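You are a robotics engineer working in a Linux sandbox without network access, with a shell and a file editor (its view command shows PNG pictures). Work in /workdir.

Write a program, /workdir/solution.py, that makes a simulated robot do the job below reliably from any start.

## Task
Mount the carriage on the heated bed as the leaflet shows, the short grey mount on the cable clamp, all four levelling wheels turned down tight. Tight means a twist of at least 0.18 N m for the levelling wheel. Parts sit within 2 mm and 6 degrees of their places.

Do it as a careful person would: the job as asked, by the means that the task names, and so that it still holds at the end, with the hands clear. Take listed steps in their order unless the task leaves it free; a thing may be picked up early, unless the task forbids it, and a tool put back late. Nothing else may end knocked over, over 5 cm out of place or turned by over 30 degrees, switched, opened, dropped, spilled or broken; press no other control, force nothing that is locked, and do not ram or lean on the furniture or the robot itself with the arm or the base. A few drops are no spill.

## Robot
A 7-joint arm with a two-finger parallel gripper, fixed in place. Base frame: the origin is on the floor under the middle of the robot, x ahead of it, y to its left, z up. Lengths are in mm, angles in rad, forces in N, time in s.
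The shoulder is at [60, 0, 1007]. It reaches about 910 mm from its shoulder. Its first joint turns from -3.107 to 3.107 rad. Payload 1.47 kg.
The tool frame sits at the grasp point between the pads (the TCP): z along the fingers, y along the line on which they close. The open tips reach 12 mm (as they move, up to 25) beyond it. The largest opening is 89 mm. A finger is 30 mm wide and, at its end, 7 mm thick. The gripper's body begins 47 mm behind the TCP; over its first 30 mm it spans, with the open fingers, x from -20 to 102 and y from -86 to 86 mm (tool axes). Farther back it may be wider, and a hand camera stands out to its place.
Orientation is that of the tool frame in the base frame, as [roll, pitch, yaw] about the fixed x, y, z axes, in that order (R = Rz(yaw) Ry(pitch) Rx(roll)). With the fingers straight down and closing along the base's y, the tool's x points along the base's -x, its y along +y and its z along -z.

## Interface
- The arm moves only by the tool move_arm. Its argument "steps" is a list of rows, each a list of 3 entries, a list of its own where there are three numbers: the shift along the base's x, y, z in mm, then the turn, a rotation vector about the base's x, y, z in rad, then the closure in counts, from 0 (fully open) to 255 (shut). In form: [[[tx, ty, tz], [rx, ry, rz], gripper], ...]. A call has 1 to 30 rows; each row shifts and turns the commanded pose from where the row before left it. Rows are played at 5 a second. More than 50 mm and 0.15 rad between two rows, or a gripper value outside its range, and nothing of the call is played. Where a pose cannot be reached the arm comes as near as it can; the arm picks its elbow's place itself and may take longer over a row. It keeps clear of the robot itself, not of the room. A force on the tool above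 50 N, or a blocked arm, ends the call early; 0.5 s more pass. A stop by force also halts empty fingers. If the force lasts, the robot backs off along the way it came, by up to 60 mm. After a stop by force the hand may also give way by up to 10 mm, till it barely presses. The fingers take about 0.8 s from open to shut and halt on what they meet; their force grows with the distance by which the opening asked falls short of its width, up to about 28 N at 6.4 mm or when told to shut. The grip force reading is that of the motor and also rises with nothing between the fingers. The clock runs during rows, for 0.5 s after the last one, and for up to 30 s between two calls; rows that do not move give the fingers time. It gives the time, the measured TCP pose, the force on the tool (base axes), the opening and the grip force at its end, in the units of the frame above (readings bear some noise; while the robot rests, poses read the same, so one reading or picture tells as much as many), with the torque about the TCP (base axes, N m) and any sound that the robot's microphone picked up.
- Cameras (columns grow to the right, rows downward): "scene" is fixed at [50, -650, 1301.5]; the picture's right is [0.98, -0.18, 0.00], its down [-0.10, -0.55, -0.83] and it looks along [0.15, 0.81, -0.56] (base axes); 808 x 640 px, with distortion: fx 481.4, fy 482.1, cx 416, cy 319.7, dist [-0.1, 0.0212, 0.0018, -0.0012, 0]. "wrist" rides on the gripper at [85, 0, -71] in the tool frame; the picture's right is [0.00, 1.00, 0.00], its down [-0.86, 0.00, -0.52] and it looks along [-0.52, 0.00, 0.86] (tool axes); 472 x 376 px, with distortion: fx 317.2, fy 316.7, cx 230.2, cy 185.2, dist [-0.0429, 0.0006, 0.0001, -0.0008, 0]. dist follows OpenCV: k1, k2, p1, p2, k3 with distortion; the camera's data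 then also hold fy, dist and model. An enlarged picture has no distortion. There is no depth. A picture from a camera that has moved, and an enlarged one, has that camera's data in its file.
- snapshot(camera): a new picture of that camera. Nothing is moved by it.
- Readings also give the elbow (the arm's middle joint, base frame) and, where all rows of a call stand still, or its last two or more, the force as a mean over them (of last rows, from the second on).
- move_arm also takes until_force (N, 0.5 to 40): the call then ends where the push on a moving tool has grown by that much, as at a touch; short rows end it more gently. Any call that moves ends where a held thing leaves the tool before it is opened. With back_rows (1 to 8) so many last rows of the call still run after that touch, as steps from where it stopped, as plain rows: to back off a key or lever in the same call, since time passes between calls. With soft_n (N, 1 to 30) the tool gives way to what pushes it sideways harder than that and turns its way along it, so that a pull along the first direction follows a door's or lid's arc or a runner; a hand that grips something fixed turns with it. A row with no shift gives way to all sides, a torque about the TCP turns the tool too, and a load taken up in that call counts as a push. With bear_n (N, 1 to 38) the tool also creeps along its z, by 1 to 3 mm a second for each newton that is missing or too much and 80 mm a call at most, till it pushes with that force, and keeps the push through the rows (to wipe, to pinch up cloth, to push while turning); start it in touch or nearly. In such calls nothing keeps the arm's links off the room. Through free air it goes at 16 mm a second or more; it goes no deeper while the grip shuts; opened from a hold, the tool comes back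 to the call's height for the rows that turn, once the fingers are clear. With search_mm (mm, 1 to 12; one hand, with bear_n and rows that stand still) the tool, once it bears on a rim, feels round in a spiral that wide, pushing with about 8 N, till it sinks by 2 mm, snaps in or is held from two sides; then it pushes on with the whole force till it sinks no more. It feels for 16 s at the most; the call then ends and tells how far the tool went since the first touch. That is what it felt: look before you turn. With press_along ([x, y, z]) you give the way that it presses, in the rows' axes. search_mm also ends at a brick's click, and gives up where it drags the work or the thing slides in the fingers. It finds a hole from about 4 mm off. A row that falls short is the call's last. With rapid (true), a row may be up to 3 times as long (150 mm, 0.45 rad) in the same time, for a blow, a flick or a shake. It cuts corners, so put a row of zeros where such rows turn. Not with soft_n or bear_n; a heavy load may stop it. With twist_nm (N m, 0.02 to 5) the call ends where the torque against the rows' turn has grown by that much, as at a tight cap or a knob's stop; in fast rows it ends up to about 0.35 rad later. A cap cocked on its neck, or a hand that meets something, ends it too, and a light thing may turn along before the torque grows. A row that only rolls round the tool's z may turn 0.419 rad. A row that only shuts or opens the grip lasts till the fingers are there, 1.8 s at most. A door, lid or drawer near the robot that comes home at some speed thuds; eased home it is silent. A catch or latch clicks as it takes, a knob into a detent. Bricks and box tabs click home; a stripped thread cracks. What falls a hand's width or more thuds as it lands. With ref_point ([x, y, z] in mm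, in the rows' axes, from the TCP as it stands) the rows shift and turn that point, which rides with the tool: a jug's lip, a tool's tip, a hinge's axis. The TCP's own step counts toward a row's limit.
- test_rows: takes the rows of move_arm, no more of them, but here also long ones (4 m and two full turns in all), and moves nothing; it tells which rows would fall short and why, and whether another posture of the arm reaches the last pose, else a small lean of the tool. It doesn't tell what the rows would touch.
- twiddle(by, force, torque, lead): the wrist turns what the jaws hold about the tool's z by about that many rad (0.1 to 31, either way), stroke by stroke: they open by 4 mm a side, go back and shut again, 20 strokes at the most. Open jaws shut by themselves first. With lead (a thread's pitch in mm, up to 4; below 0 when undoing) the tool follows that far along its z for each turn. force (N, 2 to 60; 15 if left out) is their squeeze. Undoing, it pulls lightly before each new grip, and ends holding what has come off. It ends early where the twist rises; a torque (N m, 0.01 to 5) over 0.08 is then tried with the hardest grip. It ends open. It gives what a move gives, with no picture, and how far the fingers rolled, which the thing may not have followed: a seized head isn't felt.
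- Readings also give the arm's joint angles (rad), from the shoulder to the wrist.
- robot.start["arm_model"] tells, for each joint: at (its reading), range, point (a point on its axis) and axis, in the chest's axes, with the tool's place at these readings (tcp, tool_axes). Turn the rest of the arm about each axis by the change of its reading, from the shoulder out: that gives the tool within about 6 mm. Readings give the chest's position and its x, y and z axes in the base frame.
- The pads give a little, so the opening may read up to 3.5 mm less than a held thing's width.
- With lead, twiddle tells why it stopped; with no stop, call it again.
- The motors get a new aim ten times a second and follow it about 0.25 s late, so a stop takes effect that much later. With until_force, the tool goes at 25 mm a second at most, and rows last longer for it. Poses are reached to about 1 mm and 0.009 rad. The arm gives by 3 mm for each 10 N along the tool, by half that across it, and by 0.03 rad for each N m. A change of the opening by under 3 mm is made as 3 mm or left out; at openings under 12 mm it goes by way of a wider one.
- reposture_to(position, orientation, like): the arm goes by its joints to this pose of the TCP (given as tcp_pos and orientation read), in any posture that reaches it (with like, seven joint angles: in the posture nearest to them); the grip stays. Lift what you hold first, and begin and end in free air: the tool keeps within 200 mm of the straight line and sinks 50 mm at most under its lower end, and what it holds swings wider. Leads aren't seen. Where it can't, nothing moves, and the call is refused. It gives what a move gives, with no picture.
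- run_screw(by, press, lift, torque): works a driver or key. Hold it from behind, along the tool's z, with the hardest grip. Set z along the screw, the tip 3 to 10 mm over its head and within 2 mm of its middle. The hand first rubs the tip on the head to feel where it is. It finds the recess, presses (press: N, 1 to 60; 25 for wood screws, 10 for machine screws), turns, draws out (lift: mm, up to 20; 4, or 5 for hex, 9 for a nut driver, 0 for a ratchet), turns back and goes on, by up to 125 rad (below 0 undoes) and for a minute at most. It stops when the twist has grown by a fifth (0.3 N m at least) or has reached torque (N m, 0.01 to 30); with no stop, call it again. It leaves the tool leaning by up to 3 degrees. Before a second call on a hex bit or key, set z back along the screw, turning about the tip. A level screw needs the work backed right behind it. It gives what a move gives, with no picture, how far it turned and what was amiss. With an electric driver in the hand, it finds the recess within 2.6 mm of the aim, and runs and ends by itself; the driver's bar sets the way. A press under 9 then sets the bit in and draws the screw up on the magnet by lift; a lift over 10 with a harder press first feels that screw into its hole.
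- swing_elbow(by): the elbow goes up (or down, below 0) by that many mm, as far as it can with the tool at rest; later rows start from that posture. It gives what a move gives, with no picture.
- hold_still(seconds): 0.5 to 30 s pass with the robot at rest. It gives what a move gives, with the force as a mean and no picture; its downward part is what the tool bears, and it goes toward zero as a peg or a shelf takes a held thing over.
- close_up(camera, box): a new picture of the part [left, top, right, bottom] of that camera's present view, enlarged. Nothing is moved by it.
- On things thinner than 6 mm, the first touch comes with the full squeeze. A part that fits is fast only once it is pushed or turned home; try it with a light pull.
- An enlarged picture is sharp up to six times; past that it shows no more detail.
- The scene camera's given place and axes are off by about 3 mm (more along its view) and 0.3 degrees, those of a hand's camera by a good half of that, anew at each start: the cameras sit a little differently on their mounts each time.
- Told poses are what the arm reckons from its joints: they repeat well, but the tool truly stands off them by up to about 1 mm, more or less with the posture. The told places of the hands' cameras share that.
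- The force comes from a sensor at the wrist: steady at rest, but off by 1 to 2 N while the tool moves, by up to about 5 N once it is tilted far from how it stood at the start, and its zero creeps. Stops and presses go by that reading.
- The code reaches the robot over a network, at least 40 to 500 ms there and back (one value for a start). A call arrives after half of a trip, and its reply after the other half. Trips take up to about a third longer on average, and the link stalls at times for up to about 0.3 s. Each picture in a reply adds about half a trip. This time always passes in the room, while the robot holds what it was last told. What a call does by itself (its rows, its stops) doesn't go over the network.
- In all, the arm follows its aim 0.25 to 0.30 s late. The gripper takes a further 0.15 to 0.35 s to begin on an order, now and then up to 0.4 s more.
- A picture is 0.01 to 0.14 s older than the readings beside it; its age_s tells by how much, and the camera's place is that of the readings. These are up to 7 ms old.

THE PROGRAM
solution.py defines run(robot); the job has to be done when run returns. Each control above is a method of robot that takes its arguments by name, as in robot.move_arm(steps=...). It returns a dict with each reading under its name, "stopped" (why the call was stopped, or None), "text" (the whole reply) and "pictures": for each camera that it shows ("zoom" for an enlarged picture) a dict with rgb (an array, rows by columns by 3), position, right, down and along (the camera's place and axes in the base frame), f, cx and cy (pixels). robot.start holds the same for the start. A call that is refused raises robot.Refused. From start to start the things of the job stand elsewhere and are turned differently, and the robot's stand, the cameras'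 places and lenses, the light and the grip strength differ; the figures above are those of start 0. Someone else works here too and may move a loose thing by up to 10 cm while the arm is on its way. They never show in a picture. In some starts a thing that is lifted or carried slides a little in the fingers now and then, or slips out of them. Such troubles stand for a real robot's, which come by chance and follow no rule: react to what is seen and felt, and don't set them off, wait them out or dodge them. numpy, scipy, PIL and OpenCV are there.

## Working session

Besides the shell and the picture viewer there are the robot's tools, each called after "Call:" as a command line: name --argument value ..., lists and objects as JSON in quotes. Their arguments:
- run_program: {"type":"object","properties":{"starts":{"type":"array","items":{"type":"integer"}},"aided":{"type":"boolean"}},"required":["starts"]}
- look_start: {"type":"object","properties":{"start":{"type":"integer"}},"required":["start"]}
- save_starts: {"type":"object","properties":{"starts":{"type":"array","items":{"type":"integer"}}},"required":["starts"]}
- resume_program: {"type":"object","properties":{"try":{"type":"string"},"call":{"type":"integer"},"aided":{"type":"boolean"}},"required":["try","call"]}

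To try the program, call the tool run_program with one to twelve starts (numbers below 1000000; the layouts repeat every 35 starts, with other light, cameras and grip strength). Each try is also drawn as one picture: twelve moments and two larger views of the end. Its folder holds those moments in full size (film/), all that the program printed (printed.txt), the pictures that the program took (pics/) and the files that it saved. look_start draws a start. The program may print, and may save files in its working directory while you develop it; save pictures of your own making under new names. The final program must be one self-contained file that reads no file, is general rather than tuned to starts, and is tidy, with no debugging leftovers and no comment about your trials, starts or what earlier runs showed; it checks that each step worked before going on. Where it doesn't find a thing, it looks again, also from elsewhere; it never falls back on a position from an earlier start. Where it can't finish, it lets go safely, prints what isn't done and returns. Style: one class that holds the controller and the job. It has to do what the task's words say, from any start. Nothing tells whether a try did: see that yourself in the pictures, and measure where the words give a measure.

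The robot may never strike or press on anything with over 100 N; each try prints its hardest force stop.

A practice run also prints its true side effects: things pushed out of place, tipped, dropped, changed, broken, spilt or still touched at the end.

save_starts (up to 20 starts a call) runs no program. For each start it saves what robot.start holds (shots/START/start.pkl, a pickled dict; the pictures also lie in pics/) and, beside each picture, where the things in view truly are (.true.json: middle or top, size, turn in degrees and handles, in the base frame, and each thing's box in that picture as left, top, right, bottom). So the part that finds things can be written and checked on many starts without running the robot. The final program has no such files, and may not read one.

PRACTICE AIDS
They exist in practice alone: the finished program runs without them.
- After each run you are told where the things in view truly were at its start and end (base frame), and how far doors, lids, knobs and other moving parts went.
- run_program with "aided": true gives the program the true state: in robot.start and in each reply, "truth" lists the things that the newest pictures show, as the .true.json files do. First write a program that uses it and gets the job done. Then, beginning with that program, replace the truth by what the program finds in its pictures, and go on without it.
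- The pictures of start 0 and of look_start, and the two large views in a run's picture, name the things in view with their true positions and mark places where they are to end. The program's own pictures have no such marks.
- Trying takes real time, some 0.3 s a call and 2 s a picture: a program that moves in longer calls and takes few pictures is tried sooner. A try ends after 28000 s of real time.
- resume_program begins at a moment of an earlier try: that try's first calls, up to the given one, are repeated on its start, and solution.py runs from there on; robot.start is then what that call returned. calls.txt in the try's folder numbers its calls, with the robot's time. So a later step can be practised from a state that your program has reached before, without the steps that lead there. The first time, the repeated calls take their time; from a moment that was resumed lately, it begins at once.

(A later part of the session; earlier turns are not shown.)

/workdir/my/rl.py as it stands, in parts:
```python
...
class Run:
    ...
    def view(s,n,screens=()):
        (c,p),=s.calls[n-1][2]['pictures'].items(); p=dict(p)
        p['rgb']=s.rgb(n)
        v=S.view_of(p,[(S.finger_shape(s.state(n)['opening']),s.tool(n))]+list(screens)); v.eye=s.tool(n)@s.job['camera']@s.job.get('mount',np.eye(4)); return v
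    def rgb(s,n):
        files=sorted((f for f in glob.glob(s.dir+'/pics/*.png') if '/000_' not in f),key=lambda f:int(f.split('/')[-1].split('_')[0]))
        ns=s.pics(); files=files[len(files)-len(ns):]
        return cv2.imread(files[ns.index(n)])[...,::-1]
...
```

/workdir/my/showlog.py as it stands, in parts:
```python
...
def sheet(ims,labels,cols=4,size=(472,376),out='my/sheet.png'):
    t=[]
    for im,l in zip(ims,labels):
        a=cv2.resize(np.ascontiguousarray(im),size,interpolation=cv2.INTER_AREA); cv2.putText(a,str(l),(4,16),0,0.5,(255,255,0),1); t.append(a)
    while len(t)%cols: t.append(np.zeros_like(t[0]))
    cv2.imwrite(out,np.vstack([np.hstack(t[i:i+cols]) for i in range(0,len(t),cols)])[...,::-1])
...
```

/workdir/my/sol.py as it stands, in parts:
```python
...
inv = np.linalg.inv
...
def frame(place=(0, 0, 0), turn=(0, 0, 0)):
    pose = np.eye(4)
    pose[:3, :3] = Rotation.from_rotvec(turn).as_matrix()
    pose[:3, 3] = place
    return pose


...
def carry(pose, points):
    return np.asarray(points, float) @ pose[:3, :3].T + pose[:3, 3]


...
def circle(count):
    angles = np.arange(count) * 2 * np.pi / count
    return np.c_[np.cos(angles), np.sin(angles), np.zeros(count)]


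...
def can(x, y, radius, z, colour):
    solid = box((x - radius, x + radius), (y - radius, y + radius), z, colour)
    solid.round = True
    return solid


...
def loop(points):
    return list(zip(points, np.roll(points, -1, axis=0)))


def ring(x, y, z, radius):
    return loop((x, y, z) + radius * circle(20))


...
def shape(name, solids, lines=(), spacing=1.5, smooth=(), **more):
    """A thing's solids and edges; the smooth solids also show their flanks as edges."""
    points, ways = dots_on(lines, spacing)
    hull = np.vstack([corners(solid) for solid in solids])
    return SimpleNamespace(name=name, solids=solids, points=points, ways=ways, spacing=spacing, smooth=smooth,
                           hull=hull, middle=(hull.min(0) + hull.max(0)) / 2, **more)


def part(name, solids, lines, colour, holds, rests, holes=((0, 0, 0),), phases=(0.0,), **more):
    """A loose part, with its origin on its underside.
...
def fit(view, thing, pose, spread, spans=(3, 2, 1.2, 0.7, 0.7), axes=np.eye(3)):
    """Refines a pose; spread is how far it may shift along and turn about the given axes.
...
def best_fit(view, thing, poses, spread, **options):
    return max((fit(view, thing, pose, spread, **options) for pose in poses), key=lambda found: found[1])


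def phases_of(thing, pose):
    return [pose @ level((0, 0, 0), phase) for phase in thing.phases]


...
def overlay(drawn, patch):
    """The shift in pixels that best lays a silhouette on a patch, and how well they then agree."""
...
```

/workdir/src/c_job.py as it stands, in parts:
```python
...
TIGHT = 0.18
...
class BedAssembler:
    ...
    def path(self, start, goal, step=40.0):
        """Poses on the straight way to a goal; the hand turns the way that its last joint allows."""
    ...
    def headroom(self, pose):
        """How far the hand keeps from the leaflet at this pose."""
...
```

```bash
cd /workdir; cat my/showlog.py my/ov.py; cat > my/t9.py <<'EOF'
from rl import *
ims=[]
for name,ns in (('016_start0',(145,202)),('016_start2',(855,)),('016_start3',(389,419)),('016_start4',(783,))):
    r=Run(name)
    for n in ns: ims.append(r.rgb(n))
sheet(ims) if False else None
h=376
ims=[cv2.resize(i,(472,376)) for i in ims]
cv2.imwrite('/workdir/my/sheet.png',np.vstack([np.hstack(ims[:3]),np.hstack(ims[3:])])[...,::-1])
EOF
python3 my/t9.py
```

```text
import sys,pickle,cv2,numpy as np
def sheet(ims,labels,cols=4,size=(472,376),out='my/sheet.png'):
    t=[]
    for im,l in zip(ims,labels):
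        a=cv2.resize(np.ascontiguousarray(im),size,interpolation=cv2.INTER_AREA); cv2.putText(a,str(l),(4,16),0,0.5,(255,255,0),1); t.append(a)
    while len(t)%cols: t.append(np.zeros_like(t[0]))
    cv2.imwrite(out,np.vstack([np.hstack(t[i:i+cols]) for i in range(0,len(t),cols)])[...,::-1])
if __name__=='__main__':
    L=pickle.load(open(sys.argv[1]+'/log.pkl','rb'))
    a=int(sys.argv[2]) if len(sys.argv)>2 else 0; b=int(sys.argv[3]) if len(sys.argv)>3 else len(L)
    cols=int(sys.argv[4]) if len(sys.argv)>4 else 4
    idx=list(range(len(L)))[a:b]
    sheet([L[i][1]['rgb'] for i in idx],[f'{i} {L[i][0]}' for i in idx],cols)
    print(len(L))
import numpy as np, cv2
def overlay(S,view,items,span=0.7,scale=2):
    im=cv2.resize(np.clip(view.rgb,0,255).astype(np.uint8),None,fx=scale,fy=scale,interpolation=cv2.INTER_CUBIC)
    for thing,pose in items:
        p,a,g,w=S['match_edges'](view,thing,pose,span)
        for q,gg,ww in zip(S['project'](view,p),g,w):
            c=(0,255,255) if ww>0.3 and abs(gg)<0.4 else (255,0,255)
            cv2.circle(im,tuple(np.int32(((q+0.5)*scale-0.5)*8)),10,c,-1,cv2.LINE_AA,3)
    return im
```

View /workdir/my/sheet.png

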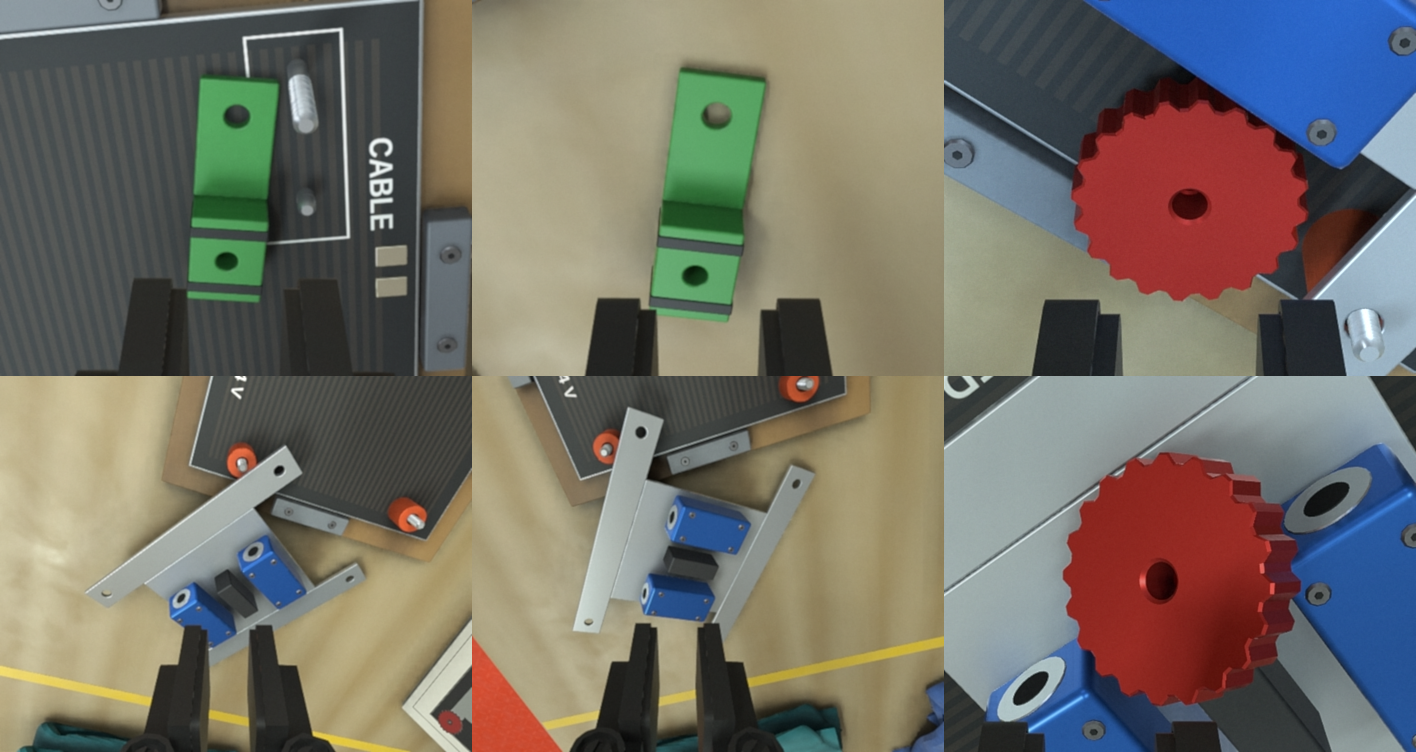

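```bash
cd /workdir; grep -H "slipped\|SLID\|leaves\|left the" runs/0{08,09,10,11,12,13,14,15,16}*/printed.txt | cut -c1-220; cat > my/t9.py <<'EOF'
from rl import *
import os
for d in sorted(glob.glob('/workdir/runs/01[3456]*')):
    if not os.path.exists(d+'/calls.pkl'): continue
    r=Run(d.split('/')[-1])
    prev=None
    for i,(n,k,q) in enumerate(r.calls):
        if n=='move_arm' and not isinstance(q,str):
            if prev is not None and k['steps'][0][2]==255 and prev['opening']>12 and q['opening']<8 and prev['gripper_force']>20:
                b=S.inv(r.job['bed'])
                tot=np.sum([s[0] for s in k['steps']],0)
                print(d[-11:],i+1,'w',prev['opening'],'from',S.carry(b,prev['tcp_pos']),'at',S.carry(b,q['tcp_pos']),'goal',S.carry(b,prev['tcp_pos']+tot),len(k['steps']),q['stopped'])
            prev=q
EOF
python3 my/t9.py
```

```text
runs/014_start11/printed.txt:   # 327 move_arm ['stopped in row 18: the held thing left the tool; the commanded pose is now the measured one']
runs/014_start11/printed.txt:Trying again: the levelling wheel slipped out of the fingers
runs/014_start11/printed.txt: 538.4 #387 SLID [-1.65 -0.05 -5.4 ] [ 0.   -0.04 -0.05] 0.47
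runs/014_start17/printed.txt:  85.9 #72 SLID [ 0.78 -0.05 -2.88] [-0.    0.01  0.  ] 0.86
runs/015_start13/printed.txt:  62.5 #51 SLID [ 0.56 -0.13  4.43] [-0.    0.06  0.  ] 0.86
runs/015_start13/printed.txt: 594.2 #354 SLID [ 0.07 -0.07 -0.12] [ 0.01 -0.   -0.45] 0.89
runs/015_start13/printed.txt:   # 433 move_arm ['stopped in row 18: the held thing left the tool; the commanded pose is now the measured one']
runs/015_start13/printed.txt:Trying again: the levelling wheel slipped out of the fingers
runs/015_start20/printed.txt: 182.4 #120 SLID [ 0.77  0.06 -2.15] [ 0.    0.01 -0.  ] 0.93
runs/015_start20/printed.txt:   # 205 move_arm ['stopped in row 5: the held thing left the tool; the commanded pose is now the measured one']
runs/015_start20/printed.txt:Trying again: the levelling wheel slipped out of the fingers
runs/015_start20/printed.txt: 697.7 #387 SLID [ 0.08 -0.12 -0.05] [ 0.01  0.   -0.08] 0.93
runs/015_start5/printed.txt:   # 207 move_arm ['stopped in row 5: the held thing left the tool; the commanded pose is now the measured one']
runs/015_start5/printed.txt:Trying again: the carriage slipped out of the fingers
runs/015_start5/printed.txt: 352.3 #253 SLID [ 0.27 -0.04 -0.23] [-0.    0.01 -0.22] 0.89
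runs/015_start5/printed.txt: 618.1 #402 SLID [ 0.34  0.05 -0.32] [-0.    0.01 -0.05] 0.89
runs/016_start4/printed.txt: 149.2 #87 SLID [ 0.11 -0.1   3.06] [-0.   -0.05  0.  ] 0.85
runs/016_start4/printed.txt: 947.8 #522 SLID [ 0.39 -0.04 -0.78] [ 0.    0.   -0.16] 0.93
014_start11 327 w 37.2 from [-62.94  55.17  48.78] at [-64.94  54.51  83.88] goal [-66.06  55.38  84.54] 30 stopped in row 18: the held thing left the tool; the commanded pose is now the measured one
015_start13 433 w 37.6 from [-171.38   74.28   14.1 ] at [38.34 56.31 83.7 ] goal [68.2  54.94 84.7 ] 22 stopped in row 18: the held thing left the tool; the commanded pose is now the measured onegrep: runs/013*/printed.txt: No such file or directory
```

```bash
cd /workdir; for s in 2 3 4; do echo "== $s"; grep -v "survey\|track\|   #\|wheel \[.*\] .* \[.*\]$\|settled\|screw \[\|grasp \|thread\|height\|lowered" runs/016_start$s/printed.txt | awk '{print}' | grep "DROP\|Trying\|measure\|gripped\|free place\|TIGHT" | grep -v "practice" | sed 's/ \[(.*//' | cut -c1-130 | head -62 | tail -n +1 > my/log_$s.txt; done; cat my/log_2.txt | sed -n 8,62p
```

```text
== 2
== 3
== 4
 106.8 #95 DROP short mount [416.64 450.67 796.68] bed frame [-173.87   33.57   43.16]
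 114.1 #102 measure short mount [412.35 453.43 739.61] lean 0.0 q 0.88 share 0.97 score 0.91
 122.7 #108 gripped 14.5 27.3 [0.3, -0.2, 0.4]
 139.1 #123 measure tall mount [431.03 202.24 739.6 ] lean 0.0 q 0.88 share 0.97 score 0.87
 152.5 #129 gripped 15.5 27.7 [0.4, -0.1, 0.7]
 154.5 #131 DROP tall mount [431.36 225.33 796.62] bed frame [  -3.97 -115.51   43.1 ]
 164.3 #141 measure tall mount [448.12 210.12 747.57] lean 1.57 q 0.91 share 0.96 score 0.53
Trying again: the fingers met something on their way to the tall mount
 182.7 #155 measure tall mount [449.16 209.4  747.54] lean 1.57 q 0.94 share 0.96 score 0.91
 196.4 #162 gripped 14.5 27.6 [0.4, 0.2, 0.3]
 196.4 #163 free place [353.39 461.56 768.17] 18.92 30.0
 222.7 #175 measure tall mount [358.36 470.46 739.61] lean 0.0 q 0.87 share 0.97 score 0.87
 231.8 #182 gripped 14.5 28.1 [0.4, -0.3, -0.2]
 249.2 #190 searched [-1.9  -2.74 -0.11] [0.8, 0.7, 0.8] stopped in row 5: it sank and bears again, or is held from two sides; the
 256.1 #198 measure tall mount [295.65 356.29 739.61] lean 0.0 q 0.89 share 0.97 score 0.85
 265.2 #204 gripped 15.5 27.5 [0.1, -0.3, 0.1]
 268.0 #206 DROP tall mount [401.01 293.28 796.43] bed frame [-75.2  -87.34  42.91]
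 278.1 #216 measure tall mount [370.24 213.11 739.6 ] lean 0.0 q 0.9 share 0.97 score 0.89
 287.3 #222 gripped 14.5 27.7 [-0.2, -0.1, 0.3]
 303.3 #237 measure tall mount [415.53 160.42 739.62] lean 0.0 q 0.89 share 0.97 score 0.85
 313.5 #244 gripped 14.8 27.8 [-0.1, 0.0, 0.9]
 315.5 #246 DROP tall mount [433.98 174.13 795.63] bed frame [  31.07 -150.83   42.11]
 322.7 #253 measure tall mount [288.42 267.64 747.53] lean 1.57 q 0.35 share 0.97 score 0.64
 322.7 #254 measure tall mount [286.57 197.09 747.56] lean 1.57 q 0.23 share 0.99 score 0.63
 322.7 #255 measure tall mount [354.7  128.95 747.53] lean 1.57 q 0.16 share 1.0 score 0.76
 326.9 #258 measure tall mount [460.55 462.87 739.52] lean 0.0 q 0.23 share 0.98 score 0.56
 326.9 #259 measure tall mount [391.99 549.53 747.52] lean 1.57 q 0.36 share 0.88 score 0.58
 330.1 #262 measure tall mount [391.94 553.32 747.52] lean 1.57 q 0.35 share 0.97 score 0.59
 330.1 #263 measure tall mount [480.22 618.11 747.51] lean 1.57 q 0.38 share 0.96 score 0.55
 333.6 #266 measure tall mount [492.05 615.51 739.52] lean 0.0 q 0.24 share 0.96 score 0.58
 333.6 #267 measure tall mount [403.26 548.87 743.84] lean 0.58 q 0.35 share 0.97 score 0.76
 337.7 #270 measure tall mount [286.8  284.05 747.52] lean 1.57 q 0.32 share 0.98 score 0.59
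 337.7 #271 measure tall mount [123.98 338.1  747.54] lean 1.57 q 0.47 share 0.84 score 0.6
 340.6 #274 measure tall mount [417.57 155.5  747.57] lean 1.57 q 0.94 share 0.96 score 0.87
 351.6 #280 gripped 14.5 28.0 [0.2, -0.3, 0.2]
 351.6 #281 free place [353.23 461.41 767.66] 18.13 30.0
 377.9 #293 measure tall mount [358.41 470.26 739.6 ] lean 0.0 q 0.87 share 0.97 score 0.86
 387.6 #300 gripped 14.5 27.5 [0.4, 0.0, 0.4]
 406.7 #309 searched [-1.1  -3.89 -0.41] [1.0, 0.4, 0.8] stopped in row 5: it sank and bears again, or is held from two sides; the
 414.3 #317 measure carriage [695.18 158.84 739.21] lean 0.0 q 0.75 share 0.73 score 0.49
 423.9 #323 gripped 82.0 27.7 [-1.0, 0.4, 0.3]
 427.9 #325 DROP carriage [516.46 303.54 796.65] bed frame [ 0.87  0.83 43.13]
 462.7 #349 measure carriage [515.63 307.22 767.24] lean 0.13 q 0.78 share 0.82 score 0.6
 480.5 #356 gripped 82.0 27.8 [-0.3, 0.4, 0.6]
 505.8 #377 gripped 37.2 27.4 [-0.3, -0.1, 0.9]
 540.1 #399 gripped 38.0 28.0 [-0.2, -0.2, 1.3]
 540.1 #400 free place [378.49 436.87 768.55] 23.04 30.0
 566.1 #414 gripped 38.0 27.6 [-0.6, -0.4, 0.5]
 679.3 #471 TIGHT [0.1  0.15 0.26 0.2  0.33]
 696.2 #485 gripped 37.5 28.1 [-0.7, 0.0, 0.4]
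 723.4 #503 gripped 37.2 28.3 [-0.6, -0.2, 0.0]
 836.7 #561 TIGHT [0.07 0.03 0.13 0.18 0.08 0.23 0.29 0.16 0.24 0.18 0.01 0.27]
 853.6 #575 gripped 37.2 28.1 [-0.9, 0.0, 0.4]
 890.2 #597 gripped 38.0 27.5 [-1.0, -0.4, 0.2]
 890.2 #598 free place [377.87 525.73 768.25] 22.18 30.0
```

```bash
cd /workdir; cat > my/brief.sh <<'EOF'
# usage: brief.sh rundir from_call [lines]
grep "DROP\|Trying\|measure\|again \[\|gripped\|free place\|TIGHT\|Stopped\|shove\|searched\|Error\|File" runs/$1/printed.txt | grep -v "practice" | sed 's/ \[(.*//; s/headroom.*lean/lean/; s/levelling //; s/stopped in row.*//' | awk -v f=$2 '{n=substr($2,2)+0; if (substr($2,1,1)=="#") on=(n>=f); if (on) print}' | cut -c1-120 | head -${3:-60}
EOF
sh my/brief.sh 016_start2 380 42; echo; sh my/brief.sh 016_start4 190 70 | grep -v "gripped"
```

```text
 524.2 #392 measure wheel [468.82 426.11 742.38] lean 0.32 q 0.91 share 1.0 score 0.67
 535.9 #396 again [ 0.75 -1.84 -0.05] 0.9 lean 0.12 38.0 room -1.76
 540.1 #399 gripped 38.0 28.0 [-0.2, -0.2, 1.3]
 540.1 #400 free place [378.49 436.87 768.55] 23.04 30.0
 556.1 #408 measure wheel [379.5  436.92 739.71] lean 0.0 q 0.87 share 1.0 score 0.8
 561.6 #411 again [ 0.16 -0.24  0.1 ] 0.85 lean 0.0 38.0 room 20.0
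 566.1 #414 gripped 38.0 27.6 [-0.6, -0.4, 0.5]
   # 466 move_arm ['
 679.3 #471 TIGHT [0.1  0.15 0.26 0.2  0.33]
 686.5 #479 measure wheel [469.23 455.57 739.7 ] lean 0.0 q 0.86 share 1.0 score 0.78
 692.2 #482 again [ 0.12 -0.44  0.09] 0.87 lean 0.0 38.0 room 9.1
 696.2 #485 gripped 37.5 28.1 [-0.7, 0.0, 0.4]
 699.5 #487 DROP wheel [459.77 420.05 809.43] bed frame [-120.28   44.33   55.93]
 709.7 #497 measure wheel [462.46 430.48 739.65] lean 0.0 q 0.89 share 1.0 score 0.72
 719.2 #500 again [-0.42  0.22  0.15] 0.85 lean 0.0 38.0 room 7.03
 723.4 #503 gripped 37.2 28.3 [-0.6, -0.2, 0.0]
   # 549 move_arm ['
 836.7 #561 TIGHT [0.07 0.03 0.13 0.18 0.08 0.23 0.29 0.16 0.24 0.18 0.01 0.27]
 843.9 #569 measure wheel [297.27 277.14 739.71] lean 0.0 q 0.86 share 1.0 score 0.78
 849.4 #572 again [ 0.53 -0.31  0.14] 0.85 lean 0.0 38.0 room 18.58
 853.6 #575 gripped 37.2 28.1 [-0.9, 0.0, 0.4]
 862.0 #578 DROP wheel [504.26 224.41 811.43] bed frame [ 49.09 -63.21  57.93]
 871.5 #588 measure wheel [490.72 220.24 753.5 ] lean 0.0 q 0.36 share 0.86 score 0.78
 880.6 #591 measure wheel [481.88 619.93 739.68] lean 0.0 q 0.9 share 1.0 score 0.72
 885.9 #594 again [ 0.04 -0.2   0.18] 0.8 lean 0.24 38.0 room 12.98
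 890.2 #597 gripped 38.0 27.5 [-1.0, -0.4, 0.2]
 890.2 #598 free place [377.87 525.73 768.25] 22.18 30.0
 904.3 #606 measure wheel [378.64 527.79 739.71] lean 0.0 q 0.88 share 1.0 score 0.8
 909.3 #609 again [0.23 0.14 0.08] 0.88 lean 0.0 38.0 room 20.0
 914.5 #613 gripped 37.5 27.0 [-0.7, -0.1, 0.7]
   # 620 move_arm ['
   # 665 move_arm ['
1048.2 #688 TIGHT [0.06 0.09 0.07 0.08 0.11 0.13 0.14 0.15 0.22 0.22 0.16 0.04 0.19 0.3  0.19 0.11 0.14 0.21 0.12 0.17 0
1076.7 #708 measure wheel [455.   181.02 739.34] lean 0.0 q 0.71 share 1.0 score 0.83
1087.0 #711 again [0.53 1.18 0.03] 0.32 lean 0.0 38.0 room -1.67
Trying again: the wheel is no longer where it was
1096.6 #720 measure wheel [458.97 178.95 739.32] lean 0.0 q 0.72 share 1.0 score 0.88
1103.9 #723 again [-0.08  2.3  -0.01] 0.4 lean 0.0 38.0 room 12.07
Trying again: the wheel is no longer where it was
1113.6 #732 measure wheel [459.41 182.01 739.33] lean 0.0 q 0.71 share 1.0 score 0.86
1118.6 #735 again [ 0.3   0.42 -0.16] 0.7 lean 0.0 38.0 room 9.65
1122.9 #738 gripped 38.0 27.8 [-1.0, -0.2, 0.7]

 317.1 #190 DROP tall mount [399.88 391.25 797.51] bed frame [-43.96  29.21  42.99]
 330.1 #200 measure tall mount [389.44 432.94 758.52] lean 1.57 q 0.71 share 0.74 score 0.78
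 339.0 #203 again [ 2.11 -1.2   0.06] 0.53 lean 1.0 16.0 room -0.96
Trying again: the tall mount is not seen in the fingers
 360.4 #217 measure tall mount [389.05 433.59 764.09] lean 1.86 q 0.95 share 0.98 score 0.85
 366.7 #220 again [-0.43  0.3  -0.01] 0.94 lean 1.0 16.0 room 1.1
 372.7 #224 free place [480.83 136.01 768.66] 17.74 30.0
 392.6 #232 measure tall mount [493.05 162.44 748.57] lean 1.57 q 0.92 share 0.96 score 0.88
 398.3 #235 again [0.07 0.48 0.01] 0.93 lean 1.0 16.0 room 18.47
 404.3 #239 free place [493.36 120.57 769.14] 23.56 30.0
 422.7 #247 measure tall mount [500.66 127.55 740.6 ] lean 0.0 q 0.87 share 0.97 score 0.87
 428.2 #250 again [-0.11 -0.16  0.07] 0.85 lean 0.0 16.0 room 20.0
 459.5 #269 measure tall mount [341.11 671.71 748.52] lean 1.57 q 0.28 share 0.99 score 0.6
 465.0 #272 measure tall mount [220.1  369.69 748.53] lean 1.57 q 0.9 share 0.97 score 0.92
 474.1 #275 again [0.55 0.7  0.02] 0.92 lean 1.0 16.0 room 0.58
 479.9 #279 free place [247.54 512.64 769.95] 17.58 30.0
 507.7 #290 measure tall mount [251.4  520.64 740.61] lean 0.0 q 0.87 share 0.97 score 0.86
 513.5 #293 again [-0.24  0.14  0.08] 0.88 lean 0.0 16.0 room 20.0
 524.6 #299 DROP tall mount [344.54 447.06 796.95] bed frame [-121.63   30.84   42.43]
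 538.6 #309 measure tall mount [301.94 478.89 740.62] lean 0.0 q 0.89 share 0.97 score 0.88
 544.5 #312 again [-0.07  0.33  0.06] 0.88 lean 0.0 16.0 room 17.34
   # 328 move_arm ['the tool went since the first touch: [-0.8, -0.4, -27.7]', '
 574.2 #328 searched [-0.13 -0.1  -0.38] [0.5, 0.1, 0.3] 
 583.7 #336 measure carriage [592.68 227.04 739.82] lean 0.0 q 0.78 share 0.73 score 0.54
 593.9 #339 again [ 0.65 -0.5   0.26] 0.82 lean 0.36 82.0 room -2.77
 601.9 #344 free place [504.4   93.46 765.9 ] 20.95 30.0
 622.4 #352 measure carriage [505.61  93.98 740.42] lean 0.0 q 0.73 share 0.74 score 0.48
 628.7 #355 again [-0.82 -0.51 -0.42] 0.81 lean 0.0 82.0 room 20.0
 641.3 #362 DROP carriage [494.46 115.13 801.18] bed frame [ 217.25 -100.96   46.66]
 651.0 #369 measure carriage [504.25  94.74 740.16] lean 0.0 q 0.77 share 0.75 score 0.53
 657.4 #372 again [-0.39 -0.3  -0.26] 0.79 lean 0.0 82.0 room 20.0
 695.1 #394 measure wheel [335.34 660.44 742.3 ] lean 0.03 q 0.85 share 1.0 score 0.73
 702.2 #397 again [ 0.08 -0.21 -0.02] 0.86 lean 0.0 38.0 room 3.0
 711.5 #402 DROP wheel [354.17 589.47 809.86] bed frame [-214.67  140.13   55.36]
 720.9 #409 measure wheel [338.06 647.73 740.71] lean 0.0 q 0.76 share 1.0 score 0.78
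 727.8 #412 again [-0.06  0.09  0.14] 0.76 lean 0.0 38.0 room 18.7
   # 465 move_arm ['
   # 477 move_arm ['
 882.6 #482 TIGHT [0.1  0.07 0.18 0.1  0.15 0.23 0.18 0.1  0.19 0.22 0.31 0.29]
 893.1 #490 measure wheel [201.96 411.28 740.69] lean 0.0 q 0.81 share 1.0 score 0.75
 900.8 #493 again [-0.24 -0.07  0.15] 0.8 lean 0.0 38.0 room 9.01
 909.8 #498 DROP wheel [262.48 380.1  809.7 ] bed frame [-132.63  -75.7    55.2 ]
 928.8 #511 measure wheel [223.43 400.92 740.73] lean 0.0 q 0.8 share 1.0 score 0.7
 936.1 #514 again [0.   0.19 0.16] 0.79 lean 0.0 38.0 room 17.76
   # 570 move_arm ['
   # 587 move_arm ['
1100.4 #589 TIGHT [0.07 0.12 0.16 0.18 0.17 0.04 0.35 0.2  0.15 0.23 0.33]
1110.3 #597 measure wheel [286.64 576.15 740.67] lean 0.0 q 0.8 share 1.0 score 0.73
1120.8 #600 again [0.08 0.73 0.14] 0.86 lean 0.0 38.0 room 7.04
1133.1 #606 DROP wheel [377.12 353.8  811.04] bed frame [-34.02 -13.12  56.54]
1146.7 #616 measure wheel [360.11 395.1  754.77] lean 0.0 q 0.84 share 1.0 score 0.59
1159.6 #619 again [0.57 0.37 0.14] 0.91 lean 0.12 38.0 room -1.72
1166.6 #624 free place [269.45 469.84 768.92] 22.48 30.0
1183.9 #632 measure wheel [270.14 471.29 740.71] lean 0.0 q 0.87 share 1.0 score 0.79
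```

```bash
cd /workdir; grep -B3 -h "searched" runs/016*/printed.txt | grep "lowered\|searched\|settled" | cut -c1-100
```

```text
 237.6 #188 lowered [ 0.6   0.26 27.29] [-0.2, -0.3, 0.5] True
 238.9 #189 lowered [ 0.6   0.16 26.89] [-0.4, -0.5, 0.1] True
 249.2 #190 searched [-1.9  -2.74 -0.11] [0.8, 0.7, 0.8] stopped in row 5: it sank and bears again, 
 395.4 #307 lowered [ 0.1   0.41 26.99] [-0.2, 0.1, 0.5] True
 396.9 #308 lowered [ 0.6   0.71 26.59] [0.3, 0.7, 0.1] True
 406.7 #309 searched [-1.1  -3.89 -0.41] [1.0, 0.4, 0.8] stopped in row 5: it sank and bears again, 
 566.6 #326 lowered [ 0.07 -0.3  27.12] [0.1, -0.1, 0.1] True
 568.5 #327 lowered [ 0.57 -0.   27.12] [0.2, -0.2, -0.1] True
 574.2 #328 searched [-0.13 -0.1  -0.38] [0.5, 0.1, 0.3] stopped in row 5: it sank and bears again, 
```

```bash
cd /workdir; cat > my/show.py <<'EOF'
from rl import *
# usage: show.py run:n,n run:n ...
ims=[];ls=[]
for a in sys.argv[1:]:
    name,ns=a.split(':'); r=Run(name)
    for n in map(int,ns.split(',')): ims.append(r.rgb(n)); ls.append(f'{name[-8:]} {n}')
sheet(ims,ls,cols=min(4,len(ims)),size=(354,282),out='/workdir/my/sheet.png')
EOF
python3 my/show.py 016_start2:588,708,711,349 016_start4:200,616 016_start0:59 016_start3:117
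```

```text
(no output)
```

View /workdir/my/sheet.png

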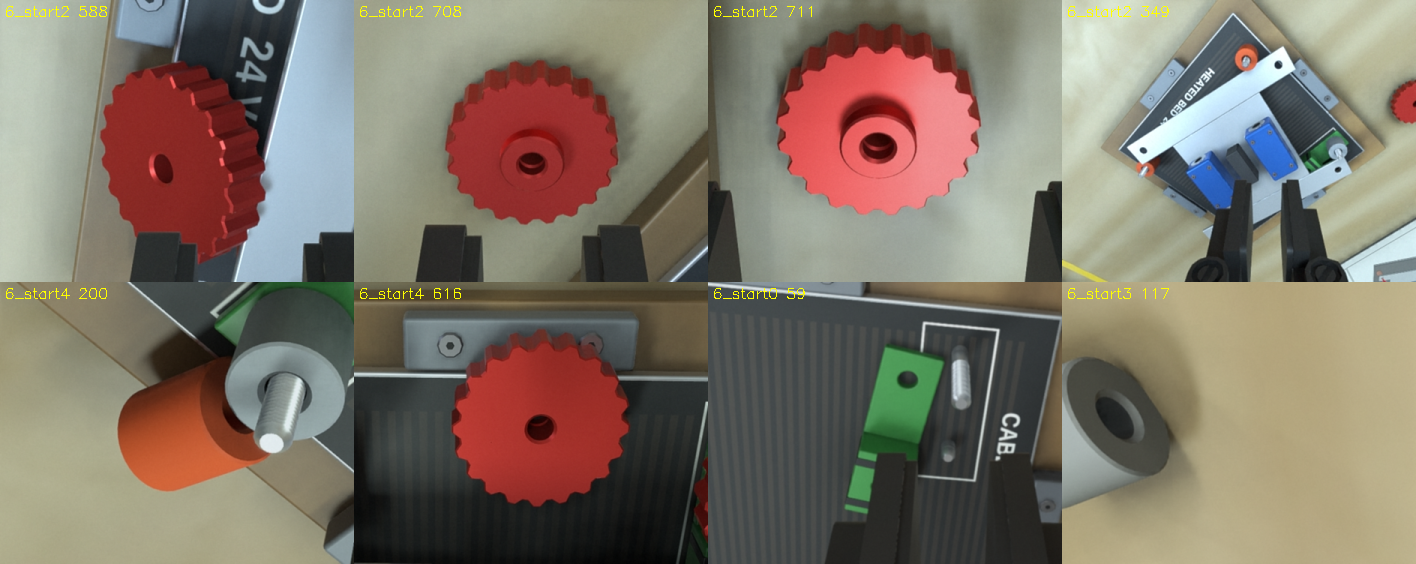

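```bash
cd /workdir; cat > my/t10.py <<'EOF'
from rl import *
r=Run('016_start2'); bed=r.job['bed']; bench=bed[2,3]-14
v=r.view(711)
def W(hr,hh,rep=1):
    solids=[S.can(0,0,17.2,(hh,12.6),"red"),S.can(0,0,hr,(0,hh),"red")]
    teeth=S.circle(80)*np.tile([18.9,18.9,17.3,17.3],20)[:,None]
    lines=S.loop(teeth*0.985+(0,0,12.8))+S.loop(teeth*0.99+(0,0,hh+0.2))
    lines+=rep*(S.ring(0,0,13,3.3)+S.ring(0,0,0,3.3))+S.ring(0,0,0.2,hr)+S.ring(0,0,hh,hr)
    return S.part("levelling wheel",solids,lines,"red",[((0,0,3),0,38.0)],phases=np.arange(4)*np.pi/40,rests=[])
p0=S.frame((459,180,bench+13),(np.pi,0,0))
for hr in (6.5,6.8,7,7.3):
  for hh in (3.5,4,4.5):
    w=W(hr,hh); 
    p,q=S.best_fit(v,w,[S.frame((x,y,0))@ph for x in(-3,0,3) for y in (-3,0,3) for ph in S.phases_of(w,p0)],(5,5,0.2,1e-3,1e-3,0.2),spans=(4,3,2,1.2,.7,.7))
    print(hr,hh,p[:3,3],round(q,3))
w=W(7,4);p,q=S.best_fit(v,w,S.phases_of(w,p),(5,5,0.2,1e-3,1e-3,0.2))
a=overlay(vars(S),v,[(w,p)],scale=1.5)
r=Run('016_start0'); bed=r.job['bed']; v=r.view(145)
pin=S.shape('pin',[S.can(-34,54,2,(0,6),'grey')],S.ring(-34,54,0,2)+S.ring(-34,54,6,2)+S.ring(-34,54,10,2),0.6)
bed,q=S.fit(v,S.BED,bed,(2,2,.05,1e-4,1e-4,.03))
b=overlay(vars(S),v,[(pin,bed)],scale=1.5)
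cv2.imwrite('my/sheet.png',np.hstack([a,b])[...,::-1])
EOF
python3 my/t10.py
```

```text
6.5 3.5 [457.79 180.29 752.51] 0.853
6.5 4 [457.62 180.48 752.54] 0.823
6.5 4.5 [457.44 180.64 752.54] 0.734
6.8 3.5 [457.79 180.29 752.51] 0.875
6.8 4 [457.64 180.49 752.54] 0.842
6.8 4.5 [457.43 180.65 752.54] 0.776
7 3.5 [457.8  180.29 752.51] 0.881
7 4 [457.6  180.5  752.53] 0.841
7 4.5 [457.4  180.68 752.54] 0.774
7.3 3.5 [457.77 180.29 752.5 ] 0.873
7.3 4 [457.59 180.48 752.53] 0.821
7.3 4.5 [457.37 180.68 752.54] 0.724
```

View /workdir/my/sheet.png

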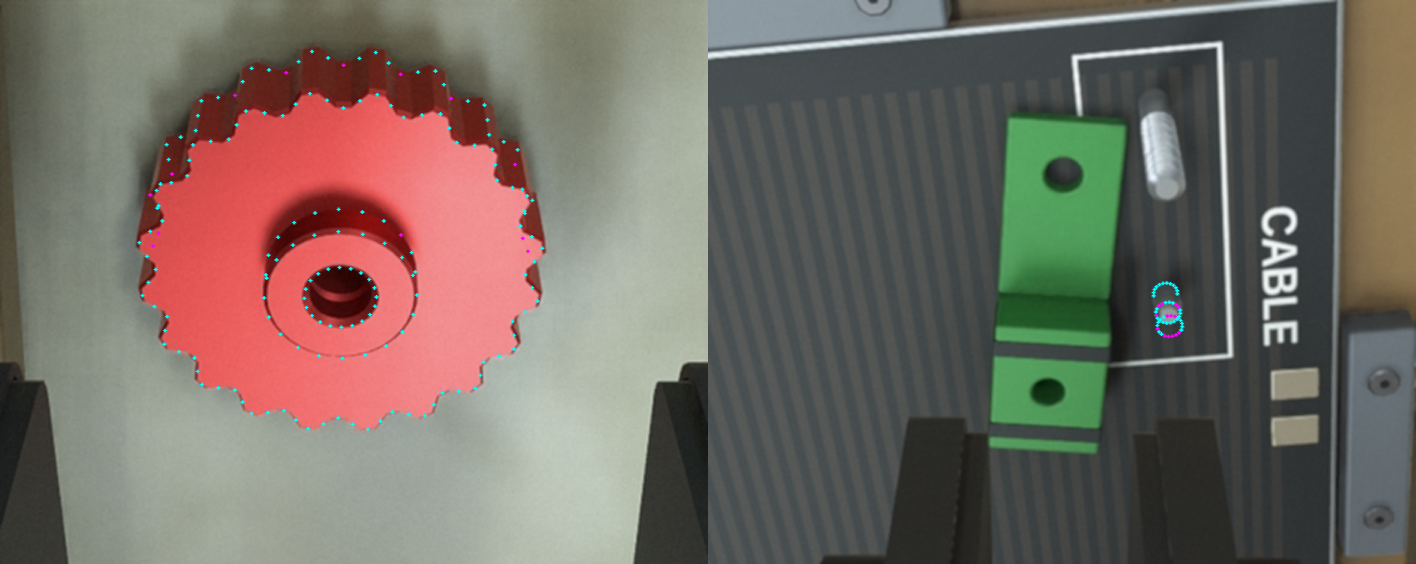

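```bash
cd /workdir; cat > my/t10.py <<'EOF'
from rl import *
def W(hr,hh,rep=1,b=0.2,hole=3.3):
    solids=[S.can(0,0,17.2,(hh,12.6),"red"),S.can(0,0,hr,(0,hh),"red")]
    teeth=S.circle(80)*np.tile([18.9,18.9,17.3,17.3],20)[:,None]
    lines=S.loop(teeth*0.985+(0,0,13-b))+S.loop(teeth*0.99+(0,0,hh+b))
    lines+=rep*(S.ring(0,0,13,hole)+S.ring(0,0,0,hole))+S.ring(0,0,0.2,hr)+S.ring(0,0,hh,hr)
    return S.part("levelling wheel",solids,lines,"red",[((0,0,3),0,38.0)],phases=np.arange(4)*np.pi/40,rests=[])
r=Run('016_start2'); bench=r.job['bed'][2,3]-14
cases=[(r,711,(459,180),1),(r,708,(459,180),1),(r,720,(459,180),1),(r,479,(469.2,455.6),0),(r,482,(469.2,455.6),0),(r,591,(481.9,619.9),0)]
for hh,rep,hole in ((3,1,3.3),(3.3,1,3.3),(3,3,3.3),(3,3,3.0),(4,3,3.3)):
    w=W(7,hh,rep,hole=hole); out=[]
    for rr,n,xy,flip in cases:
        v=rr.view(n); qs=[]
        for f in (flip,1-flip):
            p0=S.frame((*xy,bench+13*f),(np.pi*f,0,0))
            p,q=S.best_fit(v,w,[S.frame((x,y,0))@ph for x,y in((-2,0),(2,0),(0,2),(0,-2)) for ph in S.phases_of(w,p0)],(5,5,0.4,1e-3,1e-3,0.2),spans=(4,3,2,1.2,.7,.7))
            qs.append(round(q,2))
        out.append(qs)
    print(hh,rep,hole,out)
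EOF
python3 my/t10.py
```

```text
3 1 3.3 [[0.87, 0.56], [0.8, 0.75], [0.85, 0.66], [0.84, 0.51], [0.85, 0.44], [0.9, 0.52]]
3.3 1 3.3 [[0.89, 0.58], [0.81, 0.71], [0.87, 0.68], [0.85, 0.47], [0.87, 0.4], [0.9, 0.49]]
3 3 3.3 [[0.83, 0.5], [0.75, 0.65], [0.82, 0.58], [0.85, 0.5], [0.86, 0.46], [0.91, 0.54]]
3 3 3.0 [[0.89, 0.56], [0.85, 0.62], [0.87, 0.65], [0.71, 0.49], [0.69, 0.44], [0.82, 0.54]]
4 3 3.3 [[0.85, 0.56], [0.8, 0.68], [0.85, 0.65], [0.84, 0.47], [0.85, 0.45], [0.88, 0.53]]
```

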